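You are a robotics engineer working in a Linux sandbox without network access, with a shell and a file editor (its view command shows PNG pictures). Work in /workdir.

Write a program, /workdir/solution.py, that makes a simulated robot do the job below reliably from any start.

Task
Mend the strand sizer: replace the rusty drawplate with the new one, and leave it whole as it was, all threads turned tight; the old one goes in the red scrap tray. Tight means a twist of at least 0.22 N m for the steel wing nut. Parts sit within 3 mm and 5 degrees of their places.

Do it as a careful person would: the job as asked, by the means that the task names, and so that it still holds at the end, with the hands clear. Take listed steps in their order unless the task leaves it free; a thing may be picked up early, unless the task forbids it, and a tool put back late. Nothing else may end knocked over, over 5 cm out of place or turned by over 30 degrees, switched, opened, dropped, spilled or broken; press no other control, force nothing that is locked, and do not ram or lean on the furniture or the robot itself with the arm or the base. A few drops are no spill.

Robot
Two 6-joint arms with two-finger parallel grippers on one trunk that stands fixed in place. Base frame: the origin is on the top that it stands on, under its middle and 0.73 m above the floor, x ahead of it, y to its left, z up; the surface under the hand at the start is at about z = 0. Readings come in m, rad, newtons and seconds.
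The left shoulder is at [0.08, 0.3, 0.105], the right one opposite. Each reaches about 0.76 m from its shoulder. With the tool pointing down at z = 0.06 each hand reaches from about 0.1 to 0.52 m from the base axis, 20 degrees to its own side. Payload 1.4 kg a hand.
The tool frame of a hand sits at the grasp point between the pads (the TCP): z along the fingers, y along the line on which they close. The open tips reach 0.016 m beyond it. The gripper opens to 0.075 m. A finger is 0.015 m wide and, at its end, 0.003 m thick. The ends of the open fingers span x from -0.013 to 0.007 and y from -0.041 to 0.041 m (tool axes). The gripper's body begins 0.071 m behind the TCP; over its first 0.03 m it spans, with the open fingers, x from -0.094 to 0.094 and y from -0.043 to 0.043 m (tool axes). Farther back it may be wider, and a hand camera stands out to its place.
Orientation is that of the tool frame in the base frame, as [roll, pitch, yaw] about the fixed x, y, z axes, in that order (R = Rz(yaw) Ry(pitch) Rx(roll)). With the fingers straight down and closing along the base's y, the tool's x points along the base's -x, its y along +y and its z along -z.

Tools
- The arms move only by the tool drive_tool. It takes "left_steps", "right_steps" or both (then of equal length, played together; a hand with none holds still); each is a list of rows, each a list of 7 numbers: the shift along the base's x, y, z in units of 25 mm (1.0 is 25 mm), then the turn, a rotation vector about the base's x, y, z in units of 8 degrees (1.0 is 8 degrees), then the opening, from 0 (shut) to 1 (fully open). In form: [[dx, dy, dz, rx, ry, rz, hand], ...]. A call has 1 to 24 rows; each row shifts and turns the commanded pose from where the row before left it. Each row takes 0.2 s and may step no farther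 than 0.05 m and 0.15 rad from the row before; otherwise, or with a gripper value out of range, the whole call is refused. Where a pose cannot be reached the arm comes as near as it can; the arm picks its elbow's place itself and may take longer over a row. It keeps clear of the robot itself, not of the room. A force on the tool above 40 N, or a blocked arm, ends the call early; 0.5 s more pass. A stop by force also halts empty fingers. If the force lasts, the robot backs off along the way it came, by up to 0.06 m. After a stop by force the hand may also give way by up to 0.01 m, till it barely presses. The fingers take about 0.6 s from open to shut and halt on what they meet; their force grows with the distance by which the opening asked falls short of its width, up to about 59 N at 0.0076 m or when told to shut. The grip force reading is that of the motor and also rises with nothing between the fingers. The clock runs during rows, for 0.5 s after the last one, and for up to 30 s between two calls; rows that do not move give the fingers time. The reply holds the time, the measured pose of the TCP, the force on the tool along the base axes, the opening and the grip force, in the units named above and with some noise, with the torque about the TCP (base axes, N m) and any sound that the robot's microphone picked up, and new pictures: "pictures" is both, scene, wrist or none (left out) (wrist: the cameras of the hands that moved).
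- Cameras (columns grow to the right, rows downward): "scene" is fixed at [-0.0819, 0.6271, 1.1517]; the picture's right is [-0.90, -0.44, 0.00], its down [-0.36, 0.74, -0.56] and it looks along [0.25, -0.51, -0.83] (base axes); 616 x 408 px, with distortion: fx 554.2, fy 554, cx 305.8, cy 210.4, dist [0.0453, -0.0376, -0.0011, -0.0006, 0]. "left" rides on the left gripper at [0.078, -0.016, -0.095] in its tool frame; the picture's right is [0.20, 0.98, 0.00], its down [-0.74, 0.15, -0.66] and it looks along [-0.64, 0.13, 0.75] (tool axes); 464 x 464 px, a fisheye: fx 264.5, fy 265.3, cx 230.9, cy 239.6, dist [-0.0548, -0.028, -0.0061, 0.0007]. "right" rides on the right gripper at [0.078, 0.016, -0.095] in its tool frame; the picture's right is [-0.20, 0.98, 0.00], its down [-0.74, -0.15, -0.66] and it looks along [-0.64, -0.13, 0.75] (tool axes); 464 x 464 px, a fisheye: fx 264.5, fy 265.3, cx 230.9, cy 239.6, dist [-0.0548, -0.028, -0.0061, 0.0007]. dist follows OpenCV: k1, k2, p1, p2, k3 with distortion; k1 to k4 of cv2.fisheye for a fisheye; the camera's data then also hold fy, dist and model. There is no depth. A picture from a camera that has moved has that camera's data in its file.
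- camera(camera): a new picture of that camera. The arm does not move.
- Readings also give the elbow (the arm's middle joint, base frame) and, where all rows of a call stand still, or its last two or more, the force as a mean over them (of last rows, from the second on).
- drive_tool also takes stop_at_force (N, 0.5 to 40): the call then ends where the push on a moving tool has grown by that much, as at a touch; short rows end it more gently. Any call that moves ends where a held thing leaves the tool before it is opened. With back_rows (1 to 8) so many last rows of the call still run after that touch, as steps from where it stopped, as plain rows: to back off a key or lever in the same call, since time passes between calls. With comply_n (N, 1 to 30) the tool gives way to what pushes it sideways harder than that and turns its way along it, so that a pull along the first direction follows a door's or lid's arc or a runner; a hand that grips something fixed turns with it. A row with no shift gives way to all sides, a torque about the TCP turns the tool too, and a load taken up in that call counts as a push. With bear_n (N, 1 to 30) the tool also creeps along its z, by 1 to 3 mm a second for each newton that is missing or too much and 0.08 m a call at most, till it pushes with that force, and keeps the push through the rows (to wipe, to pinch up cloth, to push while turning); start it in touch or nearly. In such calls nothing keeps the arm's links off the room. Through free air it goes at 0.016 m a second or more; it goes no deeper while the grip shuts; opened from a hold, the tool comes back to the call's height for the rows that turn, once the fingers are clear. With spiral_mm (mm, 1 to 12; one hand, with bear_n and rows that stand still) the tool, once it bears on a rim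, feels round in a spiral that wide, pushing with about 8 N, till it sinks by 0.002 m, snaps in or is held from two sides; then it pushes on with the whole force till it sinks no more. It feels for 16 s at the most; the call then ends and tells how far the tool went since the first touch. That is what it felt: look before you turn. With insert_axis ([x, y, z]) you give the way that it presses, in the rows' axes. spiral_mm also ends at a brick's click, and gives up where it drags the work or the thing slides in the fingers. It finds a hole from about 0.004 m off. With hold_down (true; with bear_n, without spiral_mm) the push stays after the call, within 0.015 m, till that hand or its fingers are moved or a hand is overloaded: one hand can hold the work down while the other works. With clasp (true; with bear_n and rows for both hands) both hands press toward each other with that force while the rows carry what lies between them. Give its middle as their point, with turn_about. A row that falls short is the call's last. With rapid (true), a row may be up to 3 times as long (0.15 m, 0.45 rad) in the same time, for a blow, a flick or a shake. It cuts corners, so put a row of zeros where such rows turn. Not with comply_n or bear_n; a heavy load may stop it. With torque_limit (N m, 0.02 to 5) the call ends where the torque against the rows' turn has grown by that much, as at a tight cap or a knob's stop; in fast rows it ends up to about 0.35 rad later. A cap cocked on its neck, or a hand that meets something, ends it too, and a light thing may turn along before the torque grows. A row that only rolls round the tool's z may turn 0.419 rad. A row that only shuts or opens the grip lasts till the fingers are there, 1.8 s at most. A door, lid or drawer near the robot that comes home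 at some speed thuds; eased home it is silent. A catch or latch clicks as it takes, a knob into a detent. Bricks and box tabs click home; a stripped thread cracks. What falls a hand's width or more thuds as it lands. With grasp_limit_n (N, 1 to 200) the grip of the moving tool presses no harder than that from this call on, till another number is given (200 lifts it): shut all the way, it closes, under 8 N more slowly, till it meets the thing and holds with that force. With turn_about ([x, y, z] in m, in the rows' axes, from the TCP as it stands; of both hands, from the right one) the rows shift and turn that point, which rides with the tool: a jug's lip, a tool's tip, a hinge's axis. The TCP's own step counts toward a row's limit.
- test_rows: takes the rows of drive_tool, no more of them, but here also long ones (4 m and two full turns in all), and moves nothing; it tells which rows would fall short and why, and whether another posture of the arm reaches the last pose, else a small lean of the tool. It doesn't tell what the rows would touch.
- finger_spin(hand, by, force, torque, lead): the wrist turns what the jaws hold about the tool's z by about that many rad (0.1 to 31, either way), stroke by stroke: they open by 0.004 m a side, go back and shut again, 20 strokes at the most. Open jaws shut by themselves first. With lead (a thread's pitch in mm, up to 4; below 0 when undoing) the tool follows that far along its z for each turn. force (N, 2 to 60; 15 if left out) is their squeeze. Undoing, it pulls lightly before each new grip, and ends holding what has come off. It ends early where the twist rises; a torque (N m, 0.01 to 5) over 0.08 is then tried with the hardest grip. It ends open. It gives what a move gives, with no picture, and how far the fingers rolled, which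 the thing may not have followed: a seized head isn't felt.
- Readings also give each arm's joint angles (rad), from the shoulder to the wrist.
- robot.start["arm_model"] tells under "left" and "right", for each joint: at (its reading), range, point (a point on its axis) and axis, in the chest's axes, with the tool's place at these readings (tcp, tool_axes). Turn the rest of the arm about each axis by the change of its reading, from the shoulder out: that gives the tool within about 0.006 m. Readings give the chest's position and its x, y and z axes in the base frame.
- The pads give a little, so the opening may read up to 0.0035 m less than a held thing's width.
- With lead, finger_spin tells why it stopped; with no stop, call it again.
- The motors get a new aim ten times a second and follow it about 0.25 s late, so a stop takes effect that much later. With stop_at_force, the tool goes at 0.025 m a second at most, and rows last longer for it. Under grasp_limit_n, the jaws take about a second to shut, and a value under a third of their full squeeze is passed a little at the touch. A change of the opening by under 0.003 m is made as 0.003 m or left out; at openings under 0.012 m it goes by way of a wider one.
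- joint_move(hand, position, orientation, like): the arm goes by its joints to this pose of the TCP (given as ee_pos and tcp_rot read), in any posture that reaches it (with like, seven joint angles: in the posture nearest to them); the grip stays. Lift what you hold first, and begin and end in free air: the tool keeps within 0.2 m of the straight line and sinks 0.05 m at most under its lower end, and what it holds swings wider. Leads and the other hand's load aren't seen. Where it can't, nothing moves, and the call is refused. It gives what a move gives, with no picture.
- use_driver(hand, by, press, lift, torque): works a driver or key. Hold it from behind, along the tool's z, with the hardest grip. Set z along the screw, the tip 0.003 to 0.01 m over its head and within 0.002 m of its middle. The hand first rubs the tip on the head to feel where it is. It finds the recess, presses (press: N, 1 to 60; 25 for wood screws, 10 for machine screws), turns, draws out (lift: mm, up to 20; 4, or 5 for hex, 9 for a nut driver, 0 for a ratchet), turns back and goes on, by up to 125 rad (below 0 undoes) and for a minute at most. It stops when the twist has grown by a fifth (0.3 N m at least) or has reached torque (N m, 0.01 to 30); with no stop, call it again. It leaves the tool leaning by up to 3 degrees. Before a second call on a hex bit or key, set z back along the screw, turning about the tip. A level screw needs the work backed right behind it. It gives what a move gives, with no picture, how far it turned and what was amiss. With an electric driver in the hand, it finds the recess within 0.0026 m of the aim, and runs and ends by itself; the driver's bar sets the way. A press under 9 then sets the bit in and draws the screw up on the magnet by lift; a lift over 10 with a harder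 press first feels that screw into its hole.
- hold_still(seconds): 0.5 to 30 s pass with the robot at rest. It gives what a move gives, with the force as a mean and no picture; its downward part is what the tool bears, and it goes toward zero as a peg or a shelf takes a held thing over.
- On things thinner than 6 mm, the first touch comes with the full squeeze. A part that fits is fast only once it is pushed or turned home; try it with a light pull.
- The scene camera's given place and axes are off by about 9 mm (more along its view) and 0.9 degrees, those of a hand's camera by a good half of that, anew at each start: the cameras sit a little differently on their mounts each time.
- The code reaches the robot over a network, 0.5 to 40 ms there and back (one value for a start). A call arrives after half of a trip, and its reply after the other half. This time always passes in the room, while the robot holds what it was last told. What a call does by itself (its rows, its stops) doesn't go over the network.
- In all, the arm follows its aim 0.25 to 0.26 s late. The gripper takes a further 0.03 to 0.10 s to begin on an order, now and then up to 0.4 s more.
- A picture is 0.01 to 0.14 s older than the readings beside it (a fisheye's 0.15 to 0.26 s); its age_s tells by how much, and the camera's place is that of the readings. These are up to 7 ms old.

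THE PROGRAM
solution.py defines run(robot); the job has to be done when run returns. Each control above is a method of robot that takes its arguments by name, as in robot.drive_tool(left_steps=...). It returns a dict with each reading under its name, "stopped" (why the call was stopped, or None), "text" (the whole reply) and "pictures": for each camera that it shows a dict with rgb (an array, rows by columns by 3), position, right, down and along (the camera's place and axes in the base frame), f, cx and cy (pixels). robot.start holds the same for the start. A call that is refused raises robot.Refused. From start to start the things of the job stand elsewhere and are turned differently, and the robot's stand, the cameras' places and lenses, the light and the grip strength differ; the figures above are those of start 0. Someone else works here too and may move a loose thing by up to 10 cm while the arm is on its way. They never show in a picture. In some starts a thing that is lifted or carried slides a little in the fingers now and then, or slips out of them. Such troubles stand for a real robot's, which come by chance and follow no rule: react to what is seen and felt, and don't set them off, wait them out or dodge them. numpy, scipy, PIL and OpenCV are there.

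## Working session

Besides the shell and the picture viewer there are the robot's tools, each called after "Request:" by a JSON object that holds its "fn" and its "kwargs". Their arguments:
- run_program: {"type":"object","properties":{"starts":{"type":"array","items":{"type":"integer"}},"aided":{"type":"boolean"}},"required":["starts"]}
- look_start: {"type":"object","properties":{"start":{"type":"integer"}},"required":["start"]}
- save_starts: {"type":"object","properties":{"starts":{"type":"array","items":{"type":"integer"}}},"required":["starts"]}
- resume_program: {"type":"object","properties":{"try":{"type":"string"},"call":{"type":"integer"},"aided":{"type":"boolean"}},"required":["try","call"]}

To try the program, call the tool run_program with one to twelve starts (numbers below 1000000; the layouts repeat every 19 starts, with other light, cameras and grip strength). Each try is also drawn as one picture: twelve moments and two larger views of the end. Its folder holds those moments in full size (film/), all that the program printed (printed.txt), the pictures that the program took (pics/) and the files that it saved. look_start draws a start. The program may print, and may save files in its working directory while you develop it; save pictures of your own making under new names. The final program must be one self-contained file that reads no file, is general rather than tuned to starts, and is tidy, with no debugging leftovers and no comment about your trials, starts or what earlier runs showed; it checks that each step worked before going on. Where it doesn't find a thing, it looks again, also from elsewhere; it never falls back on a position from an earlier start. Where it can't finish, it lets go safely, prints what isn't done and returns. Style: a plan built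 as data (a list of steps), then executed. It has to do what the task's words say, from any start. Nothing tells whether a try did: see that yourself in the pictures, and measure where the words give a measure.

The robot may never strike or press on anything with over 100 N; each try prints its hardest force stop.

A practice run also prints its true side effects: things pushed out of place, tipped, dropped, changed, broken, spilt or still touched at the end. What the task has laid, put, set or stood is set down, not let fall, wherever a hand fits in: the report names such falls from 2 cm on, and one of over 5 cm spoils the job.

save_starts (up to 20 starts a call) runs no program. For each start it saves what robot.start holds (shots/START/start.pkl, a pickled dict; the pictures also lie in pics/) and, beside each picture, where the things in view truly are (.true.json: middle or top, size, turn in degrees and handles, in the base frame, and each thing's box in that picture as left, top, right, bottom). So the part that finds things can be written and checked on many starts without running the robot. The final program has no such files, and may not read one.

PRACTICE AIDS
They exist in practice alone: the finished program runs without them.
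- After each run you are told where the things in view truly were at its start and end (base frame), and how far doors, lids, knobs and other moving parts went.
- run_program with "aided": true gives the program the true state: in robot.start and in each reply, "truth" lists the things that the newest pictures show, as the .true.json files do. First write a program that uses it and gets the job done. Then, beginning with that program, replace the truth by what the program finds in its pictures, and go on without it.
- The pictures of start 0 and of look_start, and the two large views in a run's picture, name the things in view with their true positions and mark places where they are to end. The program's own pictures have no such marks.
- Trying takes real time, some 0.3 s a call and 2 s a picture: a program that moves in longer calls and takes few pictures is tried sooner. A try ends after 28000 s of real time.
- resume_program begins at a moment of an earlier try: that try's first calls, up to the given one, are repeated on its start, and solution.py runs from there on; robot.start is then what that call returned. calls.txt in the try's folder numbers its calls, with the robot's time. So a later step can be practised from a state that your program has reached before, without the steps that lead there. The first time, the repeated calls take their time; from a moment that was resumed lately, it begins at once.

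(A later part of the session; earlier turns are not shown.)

Request:
{"fn": "run_program", "kwargs": {"starts": [220,221,222,223,224,225,226,227,228,229,230,231], "aided": false}}

```text
start 220: the program ran to its end; ended at 1092 s after 534 calls; force stops 0; side effects: none; picture: runs/040_start220/film.png
truly, at the start (base frame, m): new drawplate middle [0.18, -0.39, 0.034], turned -90.0 degrees; green clamp bar middle [0.18, -0.14, 0.088], turned -90.0 degrees; brass collar middle [0.18, -0.066, 0.103], turned -90.0 degrees; brass collar middle [0.18, -0.214, 0.103], turned -90.0 degrees; steel wing nut middle [0.18, -0.066, 0.122], turned -90.0 degrees; steel wing nut middle [0.18, -0.214, 0.122], turned -90.0 degrees; rusty drawplate middle [0.18, -0.14, 0.052], turned -90.0 degrees; sizer scrap top [0.2, 0.12, 0.004], turned -90.0 degrees; leaflet middle [0.429, -0.275, 0.133], turned -82.0 degrees; red scrap tray middle [0.2, 0.12, 0.015], turned -90.0 degrees; narrow key stave middle [0.285, 0.62, 0.073], turned 180.0 degrees
truly, at the end (base frame, m): new drawplate middle [0.18, -0.14, 0.052], turned -90.0 degrees; green clamp bar middle [0.18, -0.141, 0.088], turned -89.0 degrees; brass collar middle [0.18, -0.066, 0.103], turned 167.0 degrees; brass collar middle [0.18, -0.215, 0.103], turned -136.0 degrees; steel wing nut middle [0.18, -0.066, 0.122], turned -49.0 degrees; steel wing nut middle [0.18, -0.214, 0.122], turned -77.0 degrees; rusty drawplate middle [0.181, 0.12, 0.005], turned -90.0 degrees; sizer scrap top [0.2, 0.12, 0.004], turned -90.0 degrees; leaflet middle [0.429, -0.275, 0.133], turned -82.0 degrees; red scrap tray middle [0.2, 0.12, 0.015], turned -90.0 degrees; narrow key stave middle [0.285, 0.62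, 0.073], turned 180.0 degrees
Trouble: the left collar has slipped out of the fingers
Trouble: something is in the way of the clamp bar
The sizer is mended, and the rusty plate lies in the scrap tray.

start 221: the program ran to its end; ended at 929 s after 511 calls; force stops 0; side effects: none; picture: runs/040_start221/film.png
truly, at the start (base frame, m): new drawplate middle [0.23, -0.29, 0.034], turned -90.0 degrees; green clamp bar middle [0.23, -0.04, 0.088], turned -90.0 degrees; brass collar middle [0.23, 0.034, 0.103], turned -90.0 degrees; brass collar middle [0.23, -0.114, 0.103], turned -90.0 degrees; steel wing nut middle [0.23, 0.034, 0.122], turned -90.0 degrees; steel wing nut middle [0.23, -0.114, 0.122], turned -90.0 degrees; rusty drawplate middle [0.23, -0.04, 0.052], turned -90.0 degrees; sizer scrap top [0.25, 0.22, 0.004], turned -90.0 degrees; leaflet middle [0.49, -0.154, 0.133], turned -70.0 degrees; red scrap tray middle [0.25, 0.22, 0.015], turned -90.0 degrees; narrow key stave middle [0.335, 0.72, 0.073], turned 180.0 degrees
truly, at the end (base frame, m): new drawplate middle [0.23, -0.04, 0.052], turned -90.0 degrees; green clamp bar middle [0.229, -0.041, 0.088], turned -90.0 degrees; brass collar middle [0.229, 0.034, 0.103], turned -59.0 degrees; brass collar middle [0.229, -0.114, 0.103], turned -133.0 degrees; steel wing nut middle [0.23, 0.034, 0.122], turned 4.0 degrees; steel wing nut middle [0.23, -0.114, 0.122], turned -69.0 degrees; rusty drawplate middle [0.235, 0.219, 0.005], turned -91.0 degrees; sizer scrap top [0.25, 0.22, 0.004], turned -90.0 degrees; red scrap tray middle [0.25, 0.22, 0.015], turned -90.0 degrees; leaflet middle [0.49, -0.154, 0.133], turned -70.0 degrees
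The sizer is mended, and the rusty plate lies in the scrap tray.

start 222: the program ran to its end; ended at 1255 s after 667 calls; force stops 0; side effects: none; picture: runs/040_start222/film.png
truly, at the start (base frame, m): new drawplate middle [0.23, -0.39, 0.034], turned -90.0 degrees; green clamp bar middle [0.23, -0.14, 0.088], turned -90.0 degrees; brass collar middle [0.23, -0.066, 0.103], turned -90.0 degrees; brass collar middle [0.23, -0.214, 0.103], turned -90.0 degrees; steel wing nut middle [0.23, -0.066, 0.122], turned -90.0 degrees; steel wing nut middle [0.23, -0.214, 0.122], turned -90.0 degrees; rusty drawplate middle [0.23, -0.14, 0.052], turned -90.0 degrees; sizer scrap top [0.25, 0.12, 0.004], turned -90.0 degrees; leaflet middle [0.497, -0.22, 0.133], turned -79.0 degrees; red scrap tray middle [0.25, 0.12, 0.015], turned -90.0 degrees; narrow key stave middle [0.335, 0.62, 0.073], turned 180.0 degrees
truly, at the end (base frame, m): new drawplate middle [0.23, -0.14, 0.052], turned -90.0 degrees; green clamp bar middle [0.23, -0.14, 0.088], turned -90.0 degrees; brass collar middle [0.23, -0.066, 0.103], turned -126.0 degrees; brass collar middle [0.231, -0.215, 0.103], turned -143.0 degrees; steel wing nut middle [0.23, -0.066, 0.122], turned -73.0 degrees; steel wing nut middle [0.23, -0.214, 0.122], turned 77.0 degrees; rusty drawplate middle [0.234, 0.121, 0.005], turned -93.0 degrees; sizer scrap top [0.25, 0.12, 0.004], turned -90.0 degrees; red scrap tray middle [0.25, 0.12, 0.015], turned -90.0 degrees; leaflet middle [0.497, -0.22, 0.133], turned -79.0 degrees
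Trouble: the clamp bar is not where it was
Trouble: the left arm would meet the robot
Trouble: no hand gets at the clamp bar
Trouble: the right arm would meet the robot
Trouble: the right arm would meet the robot
Trouble: no hand gets at the clamp bar
Trouble: the left arm would meet the robot
Trouble: the left arm would meet the robot
Trouble: no hand gets at the clamp bar
Trouble: the left arm would meet the robot
Trouble: the right arm would meet the robot
Trouble: no hand gets at the clamp bar
The sizer is mended, and the rusty plate lies in the scrap tray.

start 223: the program ran to its end; ended at 942 s after 515 calls; force stops 0; side effects: none; picture: runs/040_start223/film.png
truly, at the start (base frame, m): new drawplate middle [0.23, -0.29, 0.034], turned -90.0 degrees; green clamp bar middle [0.23, -0.04, 0.088], turned -90.0 degrees; brass collar middle [0.23, 0.034, 0.103], turned -90.0 degrees; brass collar middle [0.23, -0.114, 0.103], turned -90.0 degrees; steel wing nut middle [0.23, 0.034, 0.122], turned -90.0 degrees; steel wing nut middle [0.23, -0.114, 0.122], turned -90.0 degrees; rusty drawplate middle [0.23, -0.04, 0.052], turned -90.0 degrees; sizer scrap top [0.25, 0.22, 0.004], turned -90.0 degrees; red scrap tray middle [0.25, 0.22, 0.015], turned -90.0 degrees; leaflet middle [0.488, -0.02, 0.133], turned -99.0 degrees; narrow key stave middle [0.335, 0.72, 0.073], turned 180.0 degrees
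truly, at the end (base frame, m): new drawplate middle [0.23, -0.04, 0.052], turned -90.0 degrees; green clamp bar middle [0.23, -0.04, 0.088], turned -90.0 degrees; brass collar middle [0.23, 0.035, 0.103], turned -87.0 degrees; brass collar middle [0.23, -0.114, 0.103], turned 22.0 degrees; steel wing nut middle [0.23, 0.034, 0.122], turned -8.0 degrees; steel wing nut middle [0.23, -0.114, 0.122], turned -64.0 degrees; rusty drawplate middle [0.229, 0.222, 0.005], turned -84.0 degrees; sizer scrap top [0.25, 0.22, 0.004], turned -90.0 degrees; red scrap tray middle [0.25, 0.22, 0.015], turned -90.0 degrees; leaflet middle [0.488, -0.02, 0.133], turned -99.0 degrees; narrow key stave middle [0.335, 0.72, 0.073], turned 180.0 degrees
The sizer is mended, and the rusty plate lies in the scrap tray.

start 224: the program ran to its end; ended at 840 s after 526 calls; force stops 0; side effects: none; picture: runs/040_start224/film.png
truly, at the start (base frame, m): new drawplate middle [0.23, -0.34, 0.034], turned -90.0 degrees; green clamp bar middle [0.23, -0.09, 0.088], turned -90.0 degrees; brass collar middle [0.23, -0.016, 0.103], turned -90.0 degrees; brass collar middle [0.23, -0.164, 0.103], turned -90.0 degrees; steel wing nut middle [0.23, -0.016, 0.122], turned -90.0 degrees; steel wing nut middle [0.23, -0.164, 0.122], turned -90.0 degrees; rusty drawplate middle [0.23, -0.09, 0.052], turned -90.0 degrees; sizer scrap top [0.25, 0.17, 0.004], turned -90.0 degrees; red scrap tray middle [0.25, 0.17, 0.015], turned -90.0 degrees; leaflet middle [0.514, -0.013, 0.133], turned -96.0 degrees; narrow key stave middle [0.335, 0.67, 0.073], turned 180.0 degrees
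truly, at the end (base frame, m): new drawplate middle [0.23, -0.09, 0.052], turned -90.0 degrees; green clamp bar middle [0.23, -0.091, 0.088], turned -90.0 degrees; brass collar middle [0.23, -0.017, 0.103], turned -122.0 degrees; brass collar middle [0.23, -0.165, 0.103], turned -143.0 degrees; steel wing nut middle [0.23, -0.016, 0.122], turned -55.0 degrees; steel wing nut middle [0.23, -0.164, 0.122], turned -90.0 degrees; rusty drawplate middle [0.229, 0.171, 0.005], turned -94.0 degrees; sizer scrap top [0.25, 0.17, 0.004], turned -90.0 degrees; red scrap tray middle [0.25, 0.17, 0.015], turned -90.0 degrees; leaflet middle [0.514, -0.013, 0.133], turned -96.0 degrees
The sizer is mended, and the rusty plate lies in the scrap tray.

start 225: the program ran to its end; ended at 890 s after 535 calls; force stops 0; side effects: none; picture: runs/040_start225/film.png
truly, at the start (base frame, m): new drawplate middle [0.23, -0.29, 0.034], turned -90.0 degrees; green clamp bar middle [0.23, -0.04, 0.088], turned -90.0 degrees; brass collar middle [0.23, 0.034, 0.103], turned -90.0 degrees; brass collar middle [0.23, -0.114, 0.103], turned -90.0 degrees; steel wing nut middle [0.23, 0.034, 0.122], turned -90.0 degrees; steel wing nut middle [0.23, -0.114, 0.122], turned -90.0 degrees; rusty drawplate middle [0.23, -0.04, 0.052], turned -90.0 degrees; sizer scrap top [0.25, 0.22, 0.004], turned -90.0 degrees; red scrap tray middle [0.25, 0.22, 0.015], turned -90.0 degrees; leaflet middle [0.576, -0.048, 0.133], turned -77.0 degrees; narrow key stave middle [0.335, 0.72, 0.073], turned 180.0 degrees
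truly, at the end (base frame, m): new drawplate middle [0.23, -0.04, 0.052], turned -90.0 degrees; green clamp bar middle [0.23, -0.041, 0.088], turned -90.0 degrees; brass collar middle [0.23, 0.035, 0.103], turned -86.0 degrees; brass collar middle [0.23, -0.115, 0.103], turned -132.0 degrees; steel wing nut middle [0.23, 0.034, 0.122], turned -6.0 degrees; steel wing nut middle [0.23, -0.114, 0.122], turned -82.0 degrees; rusty drawplate middle [0.23, 0.22, 0.005], turned -89.0 degrees; sizer scrap top [0.25, 0.22, 0.004], turned -90.0 degrees; red scrap tray middle [0.25, 0.22, 0.015], turned -90.0 degrees; leaflet middle [0.576, -0.048, 0.133], turned -77.0 degrees
Trouble: the clamp bar has slipped out of the fingers
The sizer is mended, and the rusty plate lies in the scrap tray.

start 226: the program ran to its end; ended at 862 s after 527 calls; force stops 0; side effects: none; picture: runs/040_start226/film.png
truly, at the start (base frame, m): new drawplate middle [0.28, -0.24, 0.034], turned -90.0 degrees; green clamp bar middle [0.28, 0.01, 0.088], turned -90.0 degrees; brass collar middle [0.28, 0.084, 0.103], turned -90.0 degrees; brass collar middle [0.28, -0.064, 0.103], turned -90.0 degrees; steel wing nut middle [0.28, 0.084, 0.122], turned -90.0 degrees; steel wing nut middle [0.28, -0.064, 0.122], turned -90.0 degrees; rusty drawplate middle [0.28, 0.01, 0.052], turned -90.0 degrees; sizer scrap top [0.3, 0.27, 0.004], turned -90.0 degrees; red scrap tray middle [0.3, 0.27, 0.015], turned -90.0 degrees; leaflet middle [0.566, -0.117, 0.133], turned -109.0 degrees
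truly, at the end (base frame, m): new drawplate middle [0.28, 0.009, 0.052], turned -90.0 degrees; green clamp bar middle [0.279, 0.01, 0.088], turned -90.0 degrees; brass collar middle [0.279, 0.084, 0.103], turned -134.0 degrees; brass collar middle [0.28, -0.064, 0.103], turned -12.0 degrees; steel wing nut middle [0.28, 0.084, 0.122], turned 4.0 degrees; steel wing nut middle [0.28, -0.064, 0.122], turned -80.0 degrees; rusty drawplate middle [0.284, 0.268, 0.005], turned -91.0 degrees; sizer scrap top [0.3, 0.27, 0.004], turned -90.0 degrees; red scrap tray middle [0.3, 0.27, 0.015], turned -90.0 degrees; leaflet middle [0.566, -0.117, 0.133], turned -109.0 degrees
The sizer is mended, and the rusty plate lies in the scrap tray.

start 227: the program ran to its end; ended at 891 s after 544 calls; force stops 0; side effects: none; picture: runs/040_start227/film.png
truly, at the start (base frame, m): new drawplate middle [0.28, -0.29, 0.034], turned -90.0 degrees; green clamp bar middle [0.28, -0.04, 0.088], turned -90.0 degrees; brass collar middle [0.28, 0.034, 0.103], turned -90.0 degrees; brass collar middle [0.28, -0.114, 0.103], turned -90.0 degrees; steel wing nut middle [0.28, 0.034, 0.122], turned -90.0 degrees; steel wing nut middle [0.28, -0.114, 0.122], turned -90.0 degrees; rusty drawplate middle [0.28, -0.04, 0.052], turned -90.0 degrees; sizer scrap top [0.3, 0.22, 0.004], turned -90.0 degrees; red scrap tray middle [0.3, 0.22, 0.015], turned -90.0 degrees; leaflet middle [0.56, 0.004, 0.133], turned -82.0 degrees; narrow key stave middle [0.385, 0.72, 0.073], turned 180.0 degrees
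truly, at the end (base frame, m): new drawplate middle [0.28, -0.041, 0.052], turned -90.0 degrees; green clamp bar middle [0.281, -0.041, 0.088], turned -90.0 degrees; brass collar middle [0.28, 0.035, 0.103], turned -109.0 degrees; brass collar middle [0.28, -0.114, 0.103], turned 3.0 degrees; steel wing nut middle [0.28, 0.034, 0.122], turned 2.0 degrees; steel wing nut middle [0.28, -0.114, 0.122], turned -87.0 degrees; rusty drawplate middle [0.28, 0.223, 0.005], turned -89.0 degrees; sizer scrap top [0.3, 0.22, 0.004], turned -90.0 degrees; red scrap tray middle [0.3, 0.22, 0.015], turned -90.0 degrees; leaflet middle [0.56, 0.004, 0.133], turned -82.0 degrees
The sizer is mended, and the rusty plate lies in the scrap tray.

start 228: the program ran to its end; ended at 998 s after 595 calls; force stops 0; side effects: none; picture: runs/040_start228/film.png
truly, at the start (base frame, m): new drawplate middle [0.23, -0.29, 0.034], turned -90.0 degrees; green clamp bar middle [0.23, -0.04, 0.088], turned -90.0 degrees; brass collar middle [0.23, 0.034, 0.103], turned -90.0 degrees; brass collar middle [0.23, -0.114, 0.103], turned -90.0 degrees; steel wing nut middle [0.23, 0.034, 0.122], turned -90.0 degrees; steel wing nut middle [0.23, -0.114, 0.122], turned -90.0 degrees; rusty drawplate middle [0.23, -0.04, 0.052], turned -90.0 degrees; sizer scrap top [0.25, 0.22, 0.004], turned -90.0 degrees; red scrap tray middle [0.25, 0.22, 0.015], turned -90.0 degrees; leaflet middle [0.525, -0.066, 0.133], turned -109.0 degrees; narrow key stave middle [0.335, 0.72, 0.073], turned 180.0 degrees
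truly, at the end (base frame, m): new drawplate middle [0.23, -0.039, 0.052], turned -90.0 degrees; green clamp bar middle [0.231, -0.041, 0.088], turned -90.0 degrees; brass collar middle [0.229, 0.034, 0.103], turned -89.0 degrees; brass collar middle [0.23, -0.113, 0.103], turned -102.0 degrees; steel wing nut middle [0.23, 0.034, 0.122], turned -6.0 degrees; steel wing nut middle [0.23, -0.114, 0.122], turned -82.0 degrees; rusty drawplate middle [0.235, 0.22, 0.005], turned -87.0 degrees; sizer scrap top [0.25, 0.22, 0.004], turned -90.0 degrees; red scrap tray middle [0.25, 0.22, 0.015], turned -90.0 degrees; leaflet middle [0.525, -0.066, 0.133], turned -109.0 degrees
Trouble: the fingers did not close on the right collar
Trouble: the right wing nut is not where it was
The sizer is mended, and the rusty plate lies in the scrap tray.

start 229: the program ran to its end; ended at 929 s after 545 calls; force stops 0; side effects: none; picture: runs/040_start229/film.png
truly, at the start (base frame, m): new drawplate middle [0.23, -0.29, 0.034], turned -90.0 degrees; green clamp bar middle [0.23, -0.04, 0.088], turned -90.0 degrees; brass collar middle [0.23, 0.034, 0.103], turned -90.0 degrees; brass collar middle [0.23, -0.114, 0.103], turned -90.0 degrees; steel wing nut middle [0.23, 0.034, 0.122], turned -90.0 degrees; steel wing nut middle [0.23, -0.114, 0.122], turned -90.0 degrees; sizer scrap top [0.25, 0.22, 0.004], turned -90.0 degrees; red scrap tray middle [0.25, 0.22, 0.015], turned -90.0 degrees; leaflet middle [0.521, -0.058, 0.133], turned -109.0 degrees; narrow key stave middle [0.335, 0.72, 0.073], turned 180.0 degrees
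truly, at the end (base frame, m): new drawplate middle [0.23, -0.04, 0.052], turned -90.0 degrees; green clamp bar middle [0.229, -0.04, 0.088], turned -90.0 degrees; brass collar middle [0.23, 0.034, 0.103], turned -85.0 degrees; brass collar middle [0.23, -0.115, 0.103], turned -132.0 degrees; steel wing nut middle [0.23, 0.034, 0.122], turned 8.0 degrees; steel wing nut middle [0.23, -0.114, 0.122], turned -79.0 degrees; rusty drawplate middle [0.231, 0.22, 0.005], turned -88.0 degrees; sizer scrap top [0.25, 0.22, 0.004], turned -90.0 degrees; red scrap tray middle [0.25, 0.22, 0.015], turned -90.0 degrees; leaflet middle [0.521, -0.058, 0.133], turned -109.0 degrees; narrow key stave middle [0.335, 0.72, 0.073], turned 180.0 degrees
The sizer is mended, and the rusty plate lies in the scrap tray.

start 230: the program ran to its end; ended at 906 s after 543 calls; force stops 0; side effects: none; picture: runs/040_start230/film.png
truly, at the start (base frame, m): new drawplate middle [0.28, -0.19, 0.034], turned -90.0 degrees; green clamp bar middle [0.28, 0.06, 0.088], turned -90.0 degrees; brass collar middle [0.28, 0.134, 0.103], turned -90.0 degrees; brass collar middle [0.28, -0.014, 0.103], turned -90.0 degrees; steel wing nut middle [0.28, 0.134, 0.122], turned -90.0 degrees; steel wing nut middle [0.28, -0.014, 0.122], turned -90.0 degrees; rusty drawplate middle [0.28, 0.06, 0.052], turned -90.0 degrees; sizer scrap top [0.3, 0.32, 0.004], turned -90.0 degrees; red scrap tray middle [0.3, 0.32, 0.015], turned -90.0 degrees; leaflet middle [0.592, -0.07, 0.133], turned -71.0 degrees
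truly, at the end (base frame, m): new drawplate middle [0.28, 0.06, 0.052], turned -90.0 degrees; green clamp bar middle [0.28, 0.06, 0.088], turned -90.0 degrees; brass collar middle [0.279, 0.134, 0.103], turned -36.0 degrees; brass collar middle [0.281, -0.014, 0.103], turned -97.0 degrees; steel wing nut middle [0.28, 0.134, 0.122], turned 15.0 degrees; steel wing nut middle [0.28, -0.014, 0.122], turned -77.0 degrees; rusty drawplate middle [0.283, 0.321, 0.005], turned 91.0 degrees; sizer scrap top [0.3, 0.32, 0.004], turned -90.0 degrees; red scrap tray middle [0.3, 0.32, 0.015], turned -90.0 degrees; leaflet middle [0.592, -0.07, 0.133], turned -71.0 degrees
The sizer is mended, and the rusty plate lies in the scrap tray.

start 231: the program ran to its end; ended at 1010 s after 459 calls; force stops 0; side effects: none; picture: runs/040_start231/film.png
truly, at the start (base frame, m): new drawplate middle [0.23, -0.29, 0.034], turned -90.0 degrees; green clamp bar middle [0.23, -0.04, 0.088], turned -90.0 degrees; brass collar middle [0.23, 0.034, 0.103], turned -90.0 degrees; brass collar middle [0.23, -0.114, 0.103], turned -90.0 degrees; steel wing nut middle [0.23, 0.034, 0.122], turned -90.0 degrees; steel wing nut middle [0.23, -0.114, 0.122], turned -90.0 degrees; rusty drawplate middle [0.23, -0.04, 0.052], turned -90.0 degrees; sizer scrap top [0.25, 0.22, 0.004], turned -90.0 degrees; red scrap tray middle [0.25, 0.22, 0.015], turned -90.0 degrees; leaflet middle [0.49, -0.01, 0.133], turned -89.0 degrees; narrow key stave middle [0.335, 0.72, 0.073], turned 180.0 degrees
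truly, at the end (base frame, m): new drawplate middle [0.23, -0.04, 0.052], turned -90.0 degrees; green clamp bar middle [0.094, -0.008, 0.008], turned -92.0 degrees; brass collar middle [0.131, 0.133, 0.007], turned -90.0 degrees; brass collar middle [0.298, -0.21, 0.007], turned 180.0 degrees; steel wing nut middle [0.342, 0.03, 0.012], turned -121.0 degrees; steel wing nut middle [0.33, -0.09, 0.012], turned -119.0 degrees; rusty drawplate middle [0.232, 0.223, 0.005], turned -86.0 degrees; sizer scrap top [0.25, 0.22, 0.004], turned -90.0 degrees; red scrap tray middle [0.25, 0.22, 0.015], turned -90.0 degrees; narrow key stave middle [0.335, 0.72, 0.073], turned 180.0 degrees; leaflet middle [0.49, -0.01, 0.133], turned -89.0 degrees
Trouble: the clamp bar is not where it was
Trouble: the right arm would meet the robot
Trouble: no hand gets at the clamp bar
Trouble: the left arm would meet the robot
Trouble: the right arm would meet the robot
Trouble: no hand gets at the clamp bar
Trouble: the left arm would meet the robot
Trouble: the right arm would meet the robot
Trouble: no hand gets at the clamp bar
Trouble: the right arm would meet the robot
Trouble: the left arm would meet the robot
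Trouble: no hand gets at the clamp bar
Trouble: the left arm would meet the robot
Trouble: the right arm would meet the robot
Trouble: the right arm would meet the robot
Trouble: the left arm would meet the robot
Not done: put on clamp bar; put on right collar; put on left collar; screw on left wing nut; screw on right wing nut; withdraw
```

View /workdir/runs/040_start231/film.png

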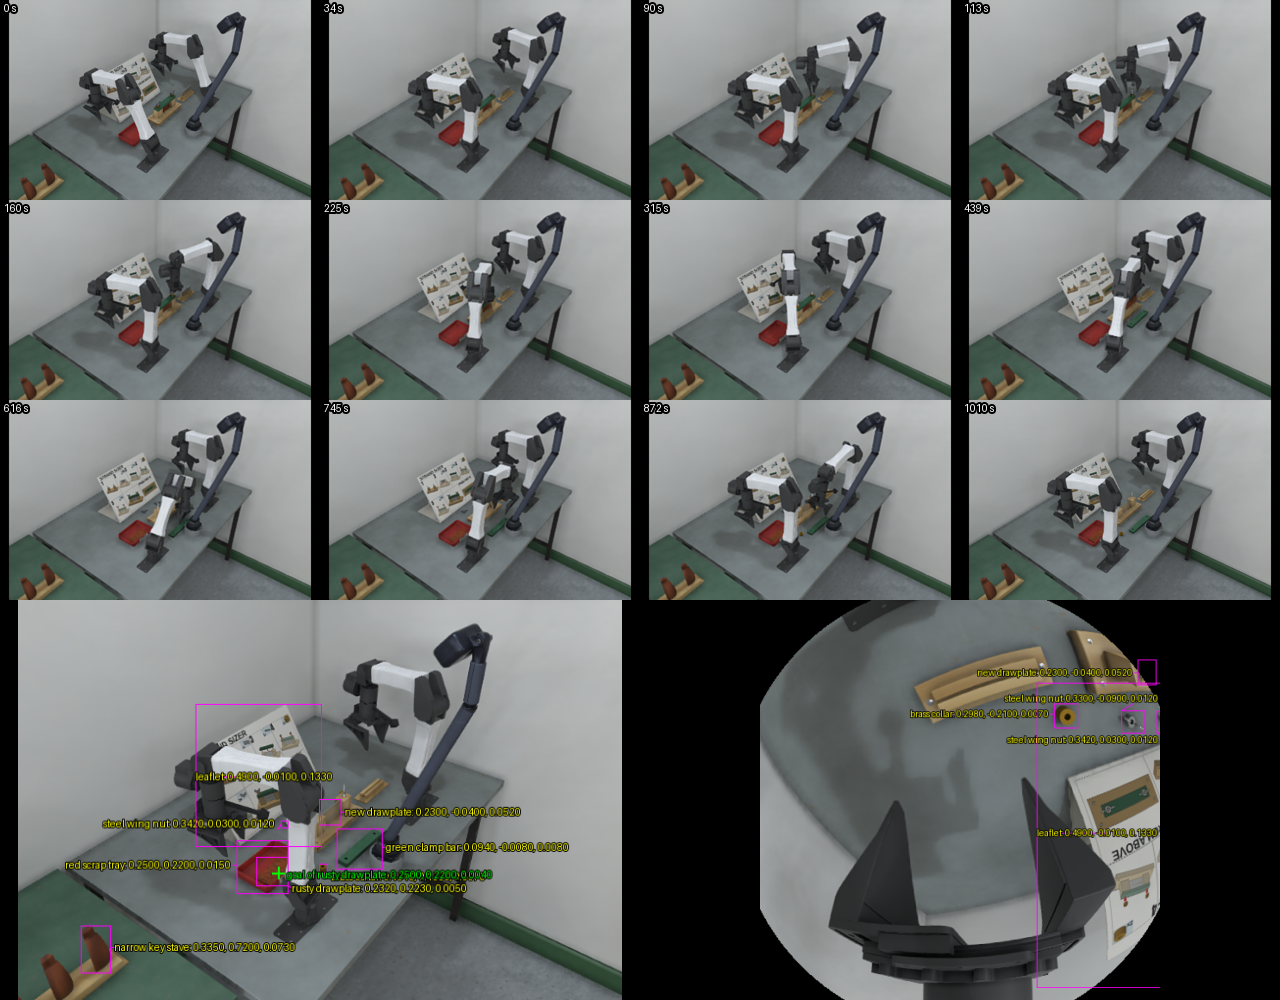

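```bash
cd /workdir && cp solution.py tmp/solution_040.py && cp -r src tmp/src_040 && cat src/g_job.py | sed -n 1,420p
```

```text
from f_bench import *  # dev


# ---------------------------------------------------------------- moving about

REST_HEIGHT, VIEW_HEIGHT, BERTH = 0.165, 0.185, 9 * MM
MEETING = (0.24, 0, 0.195)  # where the two hands meet, in the robot's frame


def swept(tools, gap, load=None, held=None):
    """Points all over a hand and its load, at each of these tool poses."""
    points = np.vstack([hand_points(gap)] + ([carry(held, load.points)] if load else []))
    return np.vstack([carry(tool, points) for tool in tools])


class Mover:
    """Takes the hands about the bench, one at a time, and looks for things."""

    def __init__(self, robot):
        self.robot, self.bench = robot, Bench()
        self.arms = [Arm(robot, side) for side in ("left", "right")]

    def nearest(self, at):
        return min(self.arms, key=lambda arm: arm.polar(pose(at))[1])

    def travel(self, arm, goal):
        for other in self.arms:
            if other is not arm:
                self.rest(other)
        self.go(arm, goal)

    def crowding(self, arm, tools):
        """By how much, in sum, the hand and its load come too close to the bench and its things at these poses."""
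        points = swept(tools, arm.gap, arm.load, arm.held)
        return (BERTH - np.minimum(self.bench.clearances(points, arm.load), points[:, 2])).clip(0).sum()

    def route(self, arm, goal):
        """The lowest level way round the shoulder to above a pose that is not crowded, or else the least crowded."""
        start, best, least = arm.tool, None, np.inf
        ends, lowest = (arm.polar(start), arm.polar(goal)), max(start[2, 3], goal[2, 3])
        way, turn = np.linalg.norm((goal - start)[:2, 3]), np.linalg.norm((ends[1] - ends[0])[2:])
        stations = np.linspace(*ends, 3 + 2 * int(max(way / 0.022, turn / 0.3)))
        bow = np.outer(np.sin(np.linspace(0, np.pi, len(stations))), (0, 1, 0, 0, 0))
        for outward, height in product((0, -0.08, 0.05), np.arange(lowest, max(lowest + MM, 0.196), 0.006)):
            path = [arm.at_polar(height, *station) for station in stations + outward * bow]
            if self.crowding(arm, path) < 0.9 * least:
                with suppress(Trouble):
                    path = [arm.eased(tool)[0] for tool in path]
                    if (crowding := self.crowding(arm, path)) < 0.9 * least:
                        best, least = path, crowding
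            if not least:
                break
        return best, least

    def go(self, arm, goal):
        """Go up, round the shoulder and down to a pose."""
        path, arm.resting = self.route(arm, goal)[0], False
        if path is None:
            raise Trouble(f"the {arm.side} arm finds no way")
        legs = [path[:1]] if path[0][2, 3] > arm.tool[2, 3] + 4 * MM else []
        legs += [path[2::2], [goal]] if path[0][2, 3] > goal[2, 3] + 4 * MM else [[*path[2:-1:2], goal]]
        for leg in legs:
            arm.unhindered(arm.move(*leg, stride=0.028 if arm.load else 0.035))
        arm.arrive()

    def rest(self, arm):
        if not arm.resting:
            self.go(arm, arm.drawn_in(REST_HEIGHT, -10 * DEG, 0))
            arm.resting = True

    def withdraw(self):
        for arm in self.arms:
            self.rest(arm)

    def scene_view(self):
        self.withdraw()
        view = View(self.robot.camera(camera="scene")["pictures"]["scene"])
        view.pose = self.arms[0].stand @ view.read
        return view

    def sweep(self, arm, azimuth=45):
        """Pictures from a raised hand, from the robot's middle round to the hand's own side."""
        for roll in (45, -25, -90):
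            self.travel(arm, arm.drawn_in(VIEW_HEIGHT, azimuth * DEG, roll * DEG))
            yield self.bench.look(arm)

    def close_views(self, at, size):
        """Pictures of something of this size at a point, from close by and from three sides."""
        arm, views = self.nearest(at), []
        azimuth, radius = arm.polar(pose(at))[:2]
        heights = np.arange(min(at[2] + 0.045 + size / 2, REST_HEIGHT), 0.2, 0.01)
        for roll in (-60, 0, 60):
            for back, height in product((0, 0.05, 0.1), heights):
                tool = arm.at_polar(height, azimuth, np.clip(radius - back, 0.14, 0.45), roll * DEG) @ pose(EX * -0.02)
                if arm.strain(tool) < 0.5 and self.bench.clearance(swept(arm.eased(tool)[:1], 0.075)) > 15 * MM:
                    with suppress(OutOfReach):
                        self.travel(arm, tool)
                        if arm.grip < 1 and not arm.load:
                            arm.open(0.075)
                        views.append(self.bench.look(arm))
                        break
        return views

    def views(self):
        """Pictures of the whole bench, from one place after another."""
        yield self.scene_view()
        for azimuth, arm in product((5, 30), self.arms[::-1]):
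            yield from self.sweep(arm, azimuth)

    def find(self, thing, views):
        """Find the tray or the rack in these pictures, or else anywhere on the bench."""
        if not (self.bench.find(views, thing) or any(self.bench.find([view], thing) for view in self.views())):
            raise Trouble(f"the {thing.name} is nowhere to be seen")

    def find_sizer(self):
        bench = self.bench
        for view in self.views():
            fit = spot(view, bench.landmark()[0], "green", 94 * MM, bench.parts["clamp bar"].size[:2], least=0.4)
            if fit:
                eye, seen = view.pose[:3, 3], fit.found[:3, 3]
                sizer = pose(eye + (seen - eye) * eye[2] / (eye[2] - seen[2]), upright(fit.found))
                for arm in self.arms:
                    arm.anchor(sizer, on_top(20 * MM, 2 * DEG, 2 * MM))
                bench.sizer.place, bench.robot.place = pose(), inv(sizer)
                view.pose = inv(sizer) @ view.pose
                bench.bare |= plain_cells(view)[0]
                return
        raise Trouble("the sizer is nowhere to be seen")

    def survey(self):
        """Find the sizer, the tray, the rack with the new plate, and the bench's bare places."""
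        bench = self.bench
        if bench.sizer.place is None:
            for arm in self.arms:
                bench.know_fingers(arm, View(self.robot.start["pictures"][arm.side]))
            self.find_sizer()
        views = [view for arm in self.arms for view in self.sweep(arm)]
        bench.robot.place = motion(np.mean([arm.state[arm.STAND] for arm in self.arms], axis=0)) @ self.arms[0].stand
        bench.find_leaflet(views)
        for thing in (bench.rack, bench.tray):
            self.find(thing, views)

    def within_reach(self, at):
        ahead = carry(inv(self.bench.robot.place), at)[0]
        return ahead > -0.06 and 0.05 < self.nearest(at).polar(pose(at))[1] < 0.56

    def tours(self, part):
        """Sets of pictures that between them show all places where a part may have got to."""
        yield self.close_views(np.r_[part.last_known[:2], 0.06], part.size.max())
        for arm in sorted(self.arms, key=lambda arm: arm is not self.nearest(part.last_known)):
            yield list(self.sweep(arm))
        for at in box((0, 0.1), both(0.09), [0.11]):
            yield self.close_views(np.array(at), part.size.max())
        yield [self.scene_view()]

    def in_seat(self, part, seat, play):
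        """Whether a part has fallen into a seat close to where it was lost, or has got caught there."""
        if np.linalg.norm((part.last_known - seat[:3, 3])[:2]) > 0.04:
            return False
        views = self.close_views(carry(seat, part.middle), part.size.max())
        if part.thin:
            return any(self.bench.seated(view, part, seat, play) for view in views)
        yaws = range(0, 180, 12) if part.pieces is NUT else [0]
        return self.bench.identify(views, part, [seat @ spin(yaw * DEG) for yaw in yaws])

    def seek(self, part):
        """Find a part that has slipped or was moved. It may be in its seat, or lie anywhere and anyhow."""
        bench, size, tried = self.bench, part.size.max(), []
        seats = [(part.seat, 0.5 * MM)] + [(bench.rack.place @ RACKED, 6 * MM)] * (part is bench.new)
        if any(self.in_seat(part, seat, play) for seat, play in seats):
            return
        for views in self.tours(part):
            oddities = [(area / (0.1 + np.linalg.norm((at - part.last_known)[:2])), at) for view in views
                        for area, at in bench.oddities(view, part)
                        if area > size * part.size[2] / 8 and self.within_reach(at)]
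            for _, at in sorted(oddities, key=lambda oddity: -oddity[0])[:4]:
                if all(np.linalg.norm((at - other)[:2]) > 0.2 * size + 5 * MM for other in tried):
                    tried.append(at)
                    close = self.close_views(at, size)
                    if len(close) < 2:
                        close += views
                    spots = [spot for view in close for _, spot in bench.oddities(view, part)]
                    spots = [spot for spot in spots if np.linalg.norm((spot - at)[:2]) < 0.5 * size + 0.015]
                    if spots and bench.identify(close, part, bench.guesses(part, np.median(spots, axis=0))):
                        return
        raise Trouble(f"the {part.name} is nowhere to be seen")


# ---------------------------------------------------------------- taking and placing parts

class Handler(Mover):
    """Takes parts, and sets them down on the bench or into their places."""

    def holder(self, part):
        return next((arm for arm in self.arms if arm.load is part), None)

    def choose(self, part, *places):
        """The arm and the grasp that serve best to take a part and to bring it to these places, or None."""
        bench, charted, floor = self.bench, self.bench.charted(), part.lowest(part.place) - 0.3 * MM
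        # These two are modelled too large, so a slight overlap with them is only a drawback.
        rough = [thing for thing in (bench.robot, bench.leaflet) if thing.place is not None]

        def cost(arm, grasp, place):
            first = place @ grasp.tool
            roll, points = abs(arm.polar(first)[2]), swept([first], grasp.opening)
            if first[2, 2] > -0.72 or roll > MOST_ROLL - 5 * DEG or points[:, 2].min() < floor:
                return np.inf
            room = bench.clearance(points + EZ * 2 * MM, part, *rough)
            loose = np.min([thing.distance(points) for thing in rough], axis=0)
            if room < 0.5 * MM or (loose == 0).mean() > 0.1:
                return np.inf
            room, strain = min(room, loose.min()), arm.strain(first)
            if part.round and strain > 4 * DEG and not (grasp.makeshift or part.mounted):
                return np.inf
            tools = [place @ grasp.tool for place in places]
            if part.round or grasp.makeshift:
                tools = [arm.at_polar(tool[2, 3], *arm.polar(tool)[:2]) for tool in tools]
            onward = sum(4 * arm.strain(tool) + 0.3 * arm.polar(tool)[1] for tool in tools)
            if grasp.makeshift:
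                left = tipping(self.stance(part, grasp, inv(grasp.tool)))
                onward = min(onward, 1) + grasp.makeshift + 3 * max(0, left - 30 * DEG) * (not part.thin)
                onward += 2 * (part is bench.new and not self.passable(arm, part, grasp))
            return (4 * strain + 0.3 * arm.polar(first)[1] + onward + self.stretched(arm, part)
                    + 0.01 * roll + slant(first) + 3 * abs(grasp.tool[1, 3])
                    + 20 * max(0, 12 * MM - room) + 200 * max(0, 3 * MM - room) + 30 * (loose == 0).mean()
                    + sum(0.5 * (apart(tool, first, 0.05) < 0.01) for tool in part.tried)
                    + (not part.mounted) * (1 - at_cells(charted, points[points[:, 2] < first[2, 3] + 0.11]).mean()))

        least, best = np.inf, None
        makeshifts = [] if part.mounted else sorted(part.makeshifts(), key=lambda grasp: grasp.makeshift)
        for grasp in part.grasps + makeshifts:
            turns = [0] if part.round or part.mounted or grasp.makeshift else [0, np.pi]
            for arm, turn in product(self.arms, turns) if grasp.makeshift < least else ():
                value = cost(arm, grasp, part.place @ spin(turn)) + (3 if part is bench.new else 0.3) * turn
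                if value < least:
                    least, best = value, (arm, grasp, part.place @ spin(turn))
        if best is None:
            return None
        arm, grasp, part.place = best
        return arm, grasp

    def stretched(self, arm, part):
        """Whether an arm would have to lean over a nut's or collar's stud, which is closer to the other one."""
        over = arm.at_polar(part.entry + 0.02, *arm.polar(part.home)[:2])
        return part.round and arm is not self.nearest(part.home[:3, 3]) and arm.strain(over) > 3 * DEG

    def open_ways(self, part, place):
        """The shifts that bring a part ever farther from the things near it and well within reach, the best first."""
        bench, options = self.bench, []
        points = carry(place, part.points) * (1, 1, 0) + EZ * 3 * MM
        for far, yaw in product((0.04, 0.08, 0.12), range(0, 360, 30)):
            way = carry(spin(yaw * DEG), EX * far)
            crowding = [(0.025 - bench.clearances(points + by)).clip(0).mean() for by in np.linspace(0 * way, way, 5)]
            end = points.mean(0) + way
            radius, ahead = self.nearest(end).polar(pose(end))[1], carry(inv(bench.robot.place), end)[0]
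            outlying = max(0, abs(radius - 0.3) - 0.12, 0.09 - ahead)
            if (np.diff(crowding) < 2 * MM).all():
                options.append((crowding[-1] + 0.05 * far + 0.2 * outlying, way))
        return [way for _, way in sorted(options, key=lambda option: option[0])]

    def drag(self, part):
        """Press the shut fingertips on a part that lies too close to something, and draw it out onto open bench.
        Nothing is dragged that stands on its edge, or with which the tray would come along."""
        place, arm = self.bench.forget(part), self.nearest(part.last_known)
        if part.thin and slant(place) < 45 * DEG or self.bench.tray.distance(part.last_known * (1, 1, 0)) < MM:
            return
        ways, rolls = self.open_ways(part, place)[:6], (0, -50, 50, -100, 100)
        for berth, way, aside, lean, roll in product((12 * MM, 3 * MM), ways, (0, -0.3, 0.3), (0, 20, 35), rolls):
            plumb = part.middle + EY * aside * part.size[1] + np.outer(np.arange(-20, 60) * MM, place[2, :3])
            top = carry(place, plumb[np.flatnonzero(part.shape.holds(plumb)).max(initial=20)])
            tool = downward(top, arm.azimuth(top) + roll * DEG, lean * DEG, heading(-way)) @ pose(EZ * -TIP)
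            tools = [shifted(tool, by) for by in (EZ * 0.04, EZ * 3 * MM, EZ * 3 * MM + way / 2, EZ * 3 * MM + way)]
            untried = all(apart(tools[-1], tried, 0) > 0.035 for tried in part.tried)
            if untried and self.bench.clearance(swept(tools, 0)) > berth and max(map(arm.strain, tools)) < DEG:
                part.tried.append(tools[-1])
                arm.open(0)
                self.travel(arm, tools[0])
                self.bench.look(arm)
                arm.settle(tools[0], 2 * MM)
                if self.lower(arm, tool, 8 * MM) > -6 * MM:
                    part.last_place = shifted(place, 0.7 * way)
                    end = shifted(arm.tool, way + unit(way) * 0.01)
                    arm.drive([arm.aim] * 6 + arm.way(arm.aim, [end], 4 * MM), bear_n=6)
                arm.move(shifted(arm.tool, EZ * 0.04), stride=0.015)
                return

    @staticmethod
    def beyond(part, place, tool, way):
        """The shift this way that takes the fingertips from round a part to just clear of it and of its stud."""
        points = carry(place, part.shape.corners)
        if part.round and place[2, 3] > POST_TOP:
            points = np.vstack([points, [*place[:2, 3], STUD_TOP]])
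        return way * (((points - tool[:3, 3]) @ way).max() + TIP + 10 * MM)

    def above(self, part, place, tool):
        return self.beyond(part, place, tool, unit(EZ - tool[:3, 1] * tool[2, 1]))

    def way_out(self, part, place, tool):
        """The poses by which the hand leaves a part. A finger under it goes out level, so as not to lift it."""
        if abs(tool[2, 1]) < 0.5:
            return [shifted(tool, self.above(part, place, tool))]
        clear = shifted(tool, self.beyond(part, place, tool, unit(tool[:3, 2] * (-1, -1, 0))) + EZ * MM)
        return [clear, shifted(clear, EZ * 0.02), shifted(levelled(clear), EZ * 0.045)]

    def reach_for(self, arm, part, grasp):
        """Bring the open fingers round a part, steering by pictures."""
        rise = self.above(part, part.place, part.place @ grasp.tool)
        self.travel(arm, shifted(part.place @ grasp.tool, rise))
        arm.open(grasp.opening)
        self.watch(arm, part)
        arm.settle(shifted(part.place @ grasp.tool, rise), 2 * MM)
        stride, force = (3 * MM, 18) if grasp.makeshift else (12 * MM, 25)
        arm.unhindered(arm.creep(shifted(part.place @ grasp.tool, unit(rise) * 2 * MM), stride, stop_at_force=force))
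        self.watch(arm, part, strict=not grasp.makeshift)
        arm.settle(part.place @ grasp.tool, MM)

    def watch(self, arm, part, strict=True):
        """Take a picture, and see where exactly a loose part is."""
        view = self.bench.look(arm)
        if not (part.mounted or self.bench.follow(view, part) or self.bench.hidden(view, part)) and strict:
            self.bench.forget(part)
            raise Trouble(f"the {part.name} is not where it was")

    @staticmethod
    def grip(arm, part, grasp):
        arm.open(grasp.width + 4 * MM, max(grasp.width - 9 * MM, 0), grasp_limit_n=200)
        if not max(-4.5 * MM, 0.7 * MM - grasp.width) < arm.gap - grasp.width < 2 * MM:
            raise Trouble(f"the fingers did not close on the {part.name}")

    def lift(self, arm, part, grasp, place):
        """Draw a gripped part straight up from a place till it is free, and see how it has come along."""
        arm.load, arm.grasp, arm.held = part, grasp, inv(arm.tool) @ place
        if part.thin:
            self.bench.look(arm, just_gripped=True)
        self.draw_up(arm)
        self.bench.look(arm)

    @staticmethod
    def draw_up(arm):
        part, place = arm.load, arm.tool @ arm.held
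        threaded = np.linalg.norm((place - part.home)[:2, 3]) < 0.01
        rise = part.entry + 10 * MM - place[2, 3] if threaded else min(0.026, REST_HEIGHT - arm.tool[2, 3])
        if rise > 2 * MM:
            arm.unhindered(arm.creep(shifted(arm.tool, EZ * rise), 8 * MM, stop_at_force=30))

    def pick(self, part, *places):
        """The arm that holds a part, after picking it up if none does. Where it is hemmed in, each third try is
        to drag it out."""
        if not self.holder(part):
            part.tries += 1
            if part.tries % 3 == 0 and self.bench.hemmed_in(part) or (choice := self.choose(part, *places)) is None:
                self.drag(part)
                raise Trouble(f"no hand gets at the {part.name}")
            arm, grasp = choice
            part.tried.append(part.place @ grasp.tool)
            self.reach_for(arm, part, grasp)
            place = self.bench.forget(part)
            self.grip(arm, part, grasp)
            self.lift(arm, part, grasp, place)
            part.tried, part.tries = [], 0
        return self.holder(part)

    def take(self, part, *places):
        """The arm that holds a part properly. One that lies awkwardly or far off is first set up near its home."""
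        for _ in range(3):
            arm = self.pick(part, *places)
            if not (arm.grasp.makeshift or self.stretched(arm, part)):
                return arm
            if part.thin and self.passable(arm, part, arm.grasp):
                self.square_up(self.hand_over(arm))
            else:
                self.park(arm)
        raise Trouble(f"no hand takes the {part.name} properly")

    @staticmethod
    def passable(arm, plate, grasp):
        """Whether a plate, held by its edges, sticks out on the camera's side, and with that end which belongs on
        the other hand's side of the sizer."""
        return carry(inv(grasp.tool), plate.middle)[0] > 30 * MM and grasp.tool[1, 0] * np.sign(arm.shoulder[1]) < -0.93

    def hand_over(self, giver):
        """Pass a plate that is held by its edges to the other hand, which takes it by its faces."""
        part, shown, (taker,) = giver.load, copy(giver.load), set(self.arms) - {giver}
        inward = (90 if giver.side == "right" else -90) * DEG
        self.travel(giver, self.bench.robot.place @ downward(MEETING, 0, 45 * DEG, inward))
        self.bench.look(giver)
        grasp = min((grasp for grasp in part.grasps if grasp.tool[1, 3] * giver.held[0, 1] > 0),
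                    key=lambda grasp: 4 * taker.strain(self.freed(part, 10 * MM) @ grasp.tool) + slant(grasp.tool))
        shown.place = giver.tool @ giver.held
        if shown.place[2, 2] < 0:
            shown.place = shown.place @ pose(2 * part.middle, rot(EY * np.pi))
        try:
            self.go(taker, shown.place @ grasp.tool @ pose(EZ * -0.04))
            taker.open(grasp.opening)
            for back in (32 * MM, 0):
                view = self.bench.look(taker)
                view.blinds.append((fingers(giver.gap), inv(view.pose) @ giver.tool))
                self.bench.follow(view, shown)
                taker.settle(shown.place @ grasp.tool @ pose(EZ * -back), MM)
            self.grip(taker, part, grasp)
            giver.load, taker.load, taker.grasp, taker.held = None, part, grasp, inv(taker.tool) @ shown.place
        finally:
            for arm in (taker, giver):
                if not (arm.load or arm.resting):
                    arm.open(arm.gap + 5 * MM, arm.gap + 12 * MM)
                    arm.move(arm.tool @ pose(EZ * -0.05), stride=0.015)
                    self.rest(arm)
        self.bench.look(taker, just_gripped=True)
        return taker

    @staticmethod
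    def lower(arm, tool, beyond=5 * MM):
        """Go down to a pose and a little beyond, till the load bears. Tells how far above the pose that was."""
        near, stopped = shifted(tool, EZ * 5 * MM), None
        if arm.tool[2, 3] > near[2, 3] + 3 * MM:
            stopped = arm.creep(near, 8 * MM, stop_at_force=18)
        stopped = stopped or arm.creep(shifted(tool, -EZ * beyond), 2 * MM, stop_at_force=8)
        if stopped and "force" not in stopped:
            arm.unhindered(stopped)
        return arm.tool[2, 3] - tool[2, 3]
```

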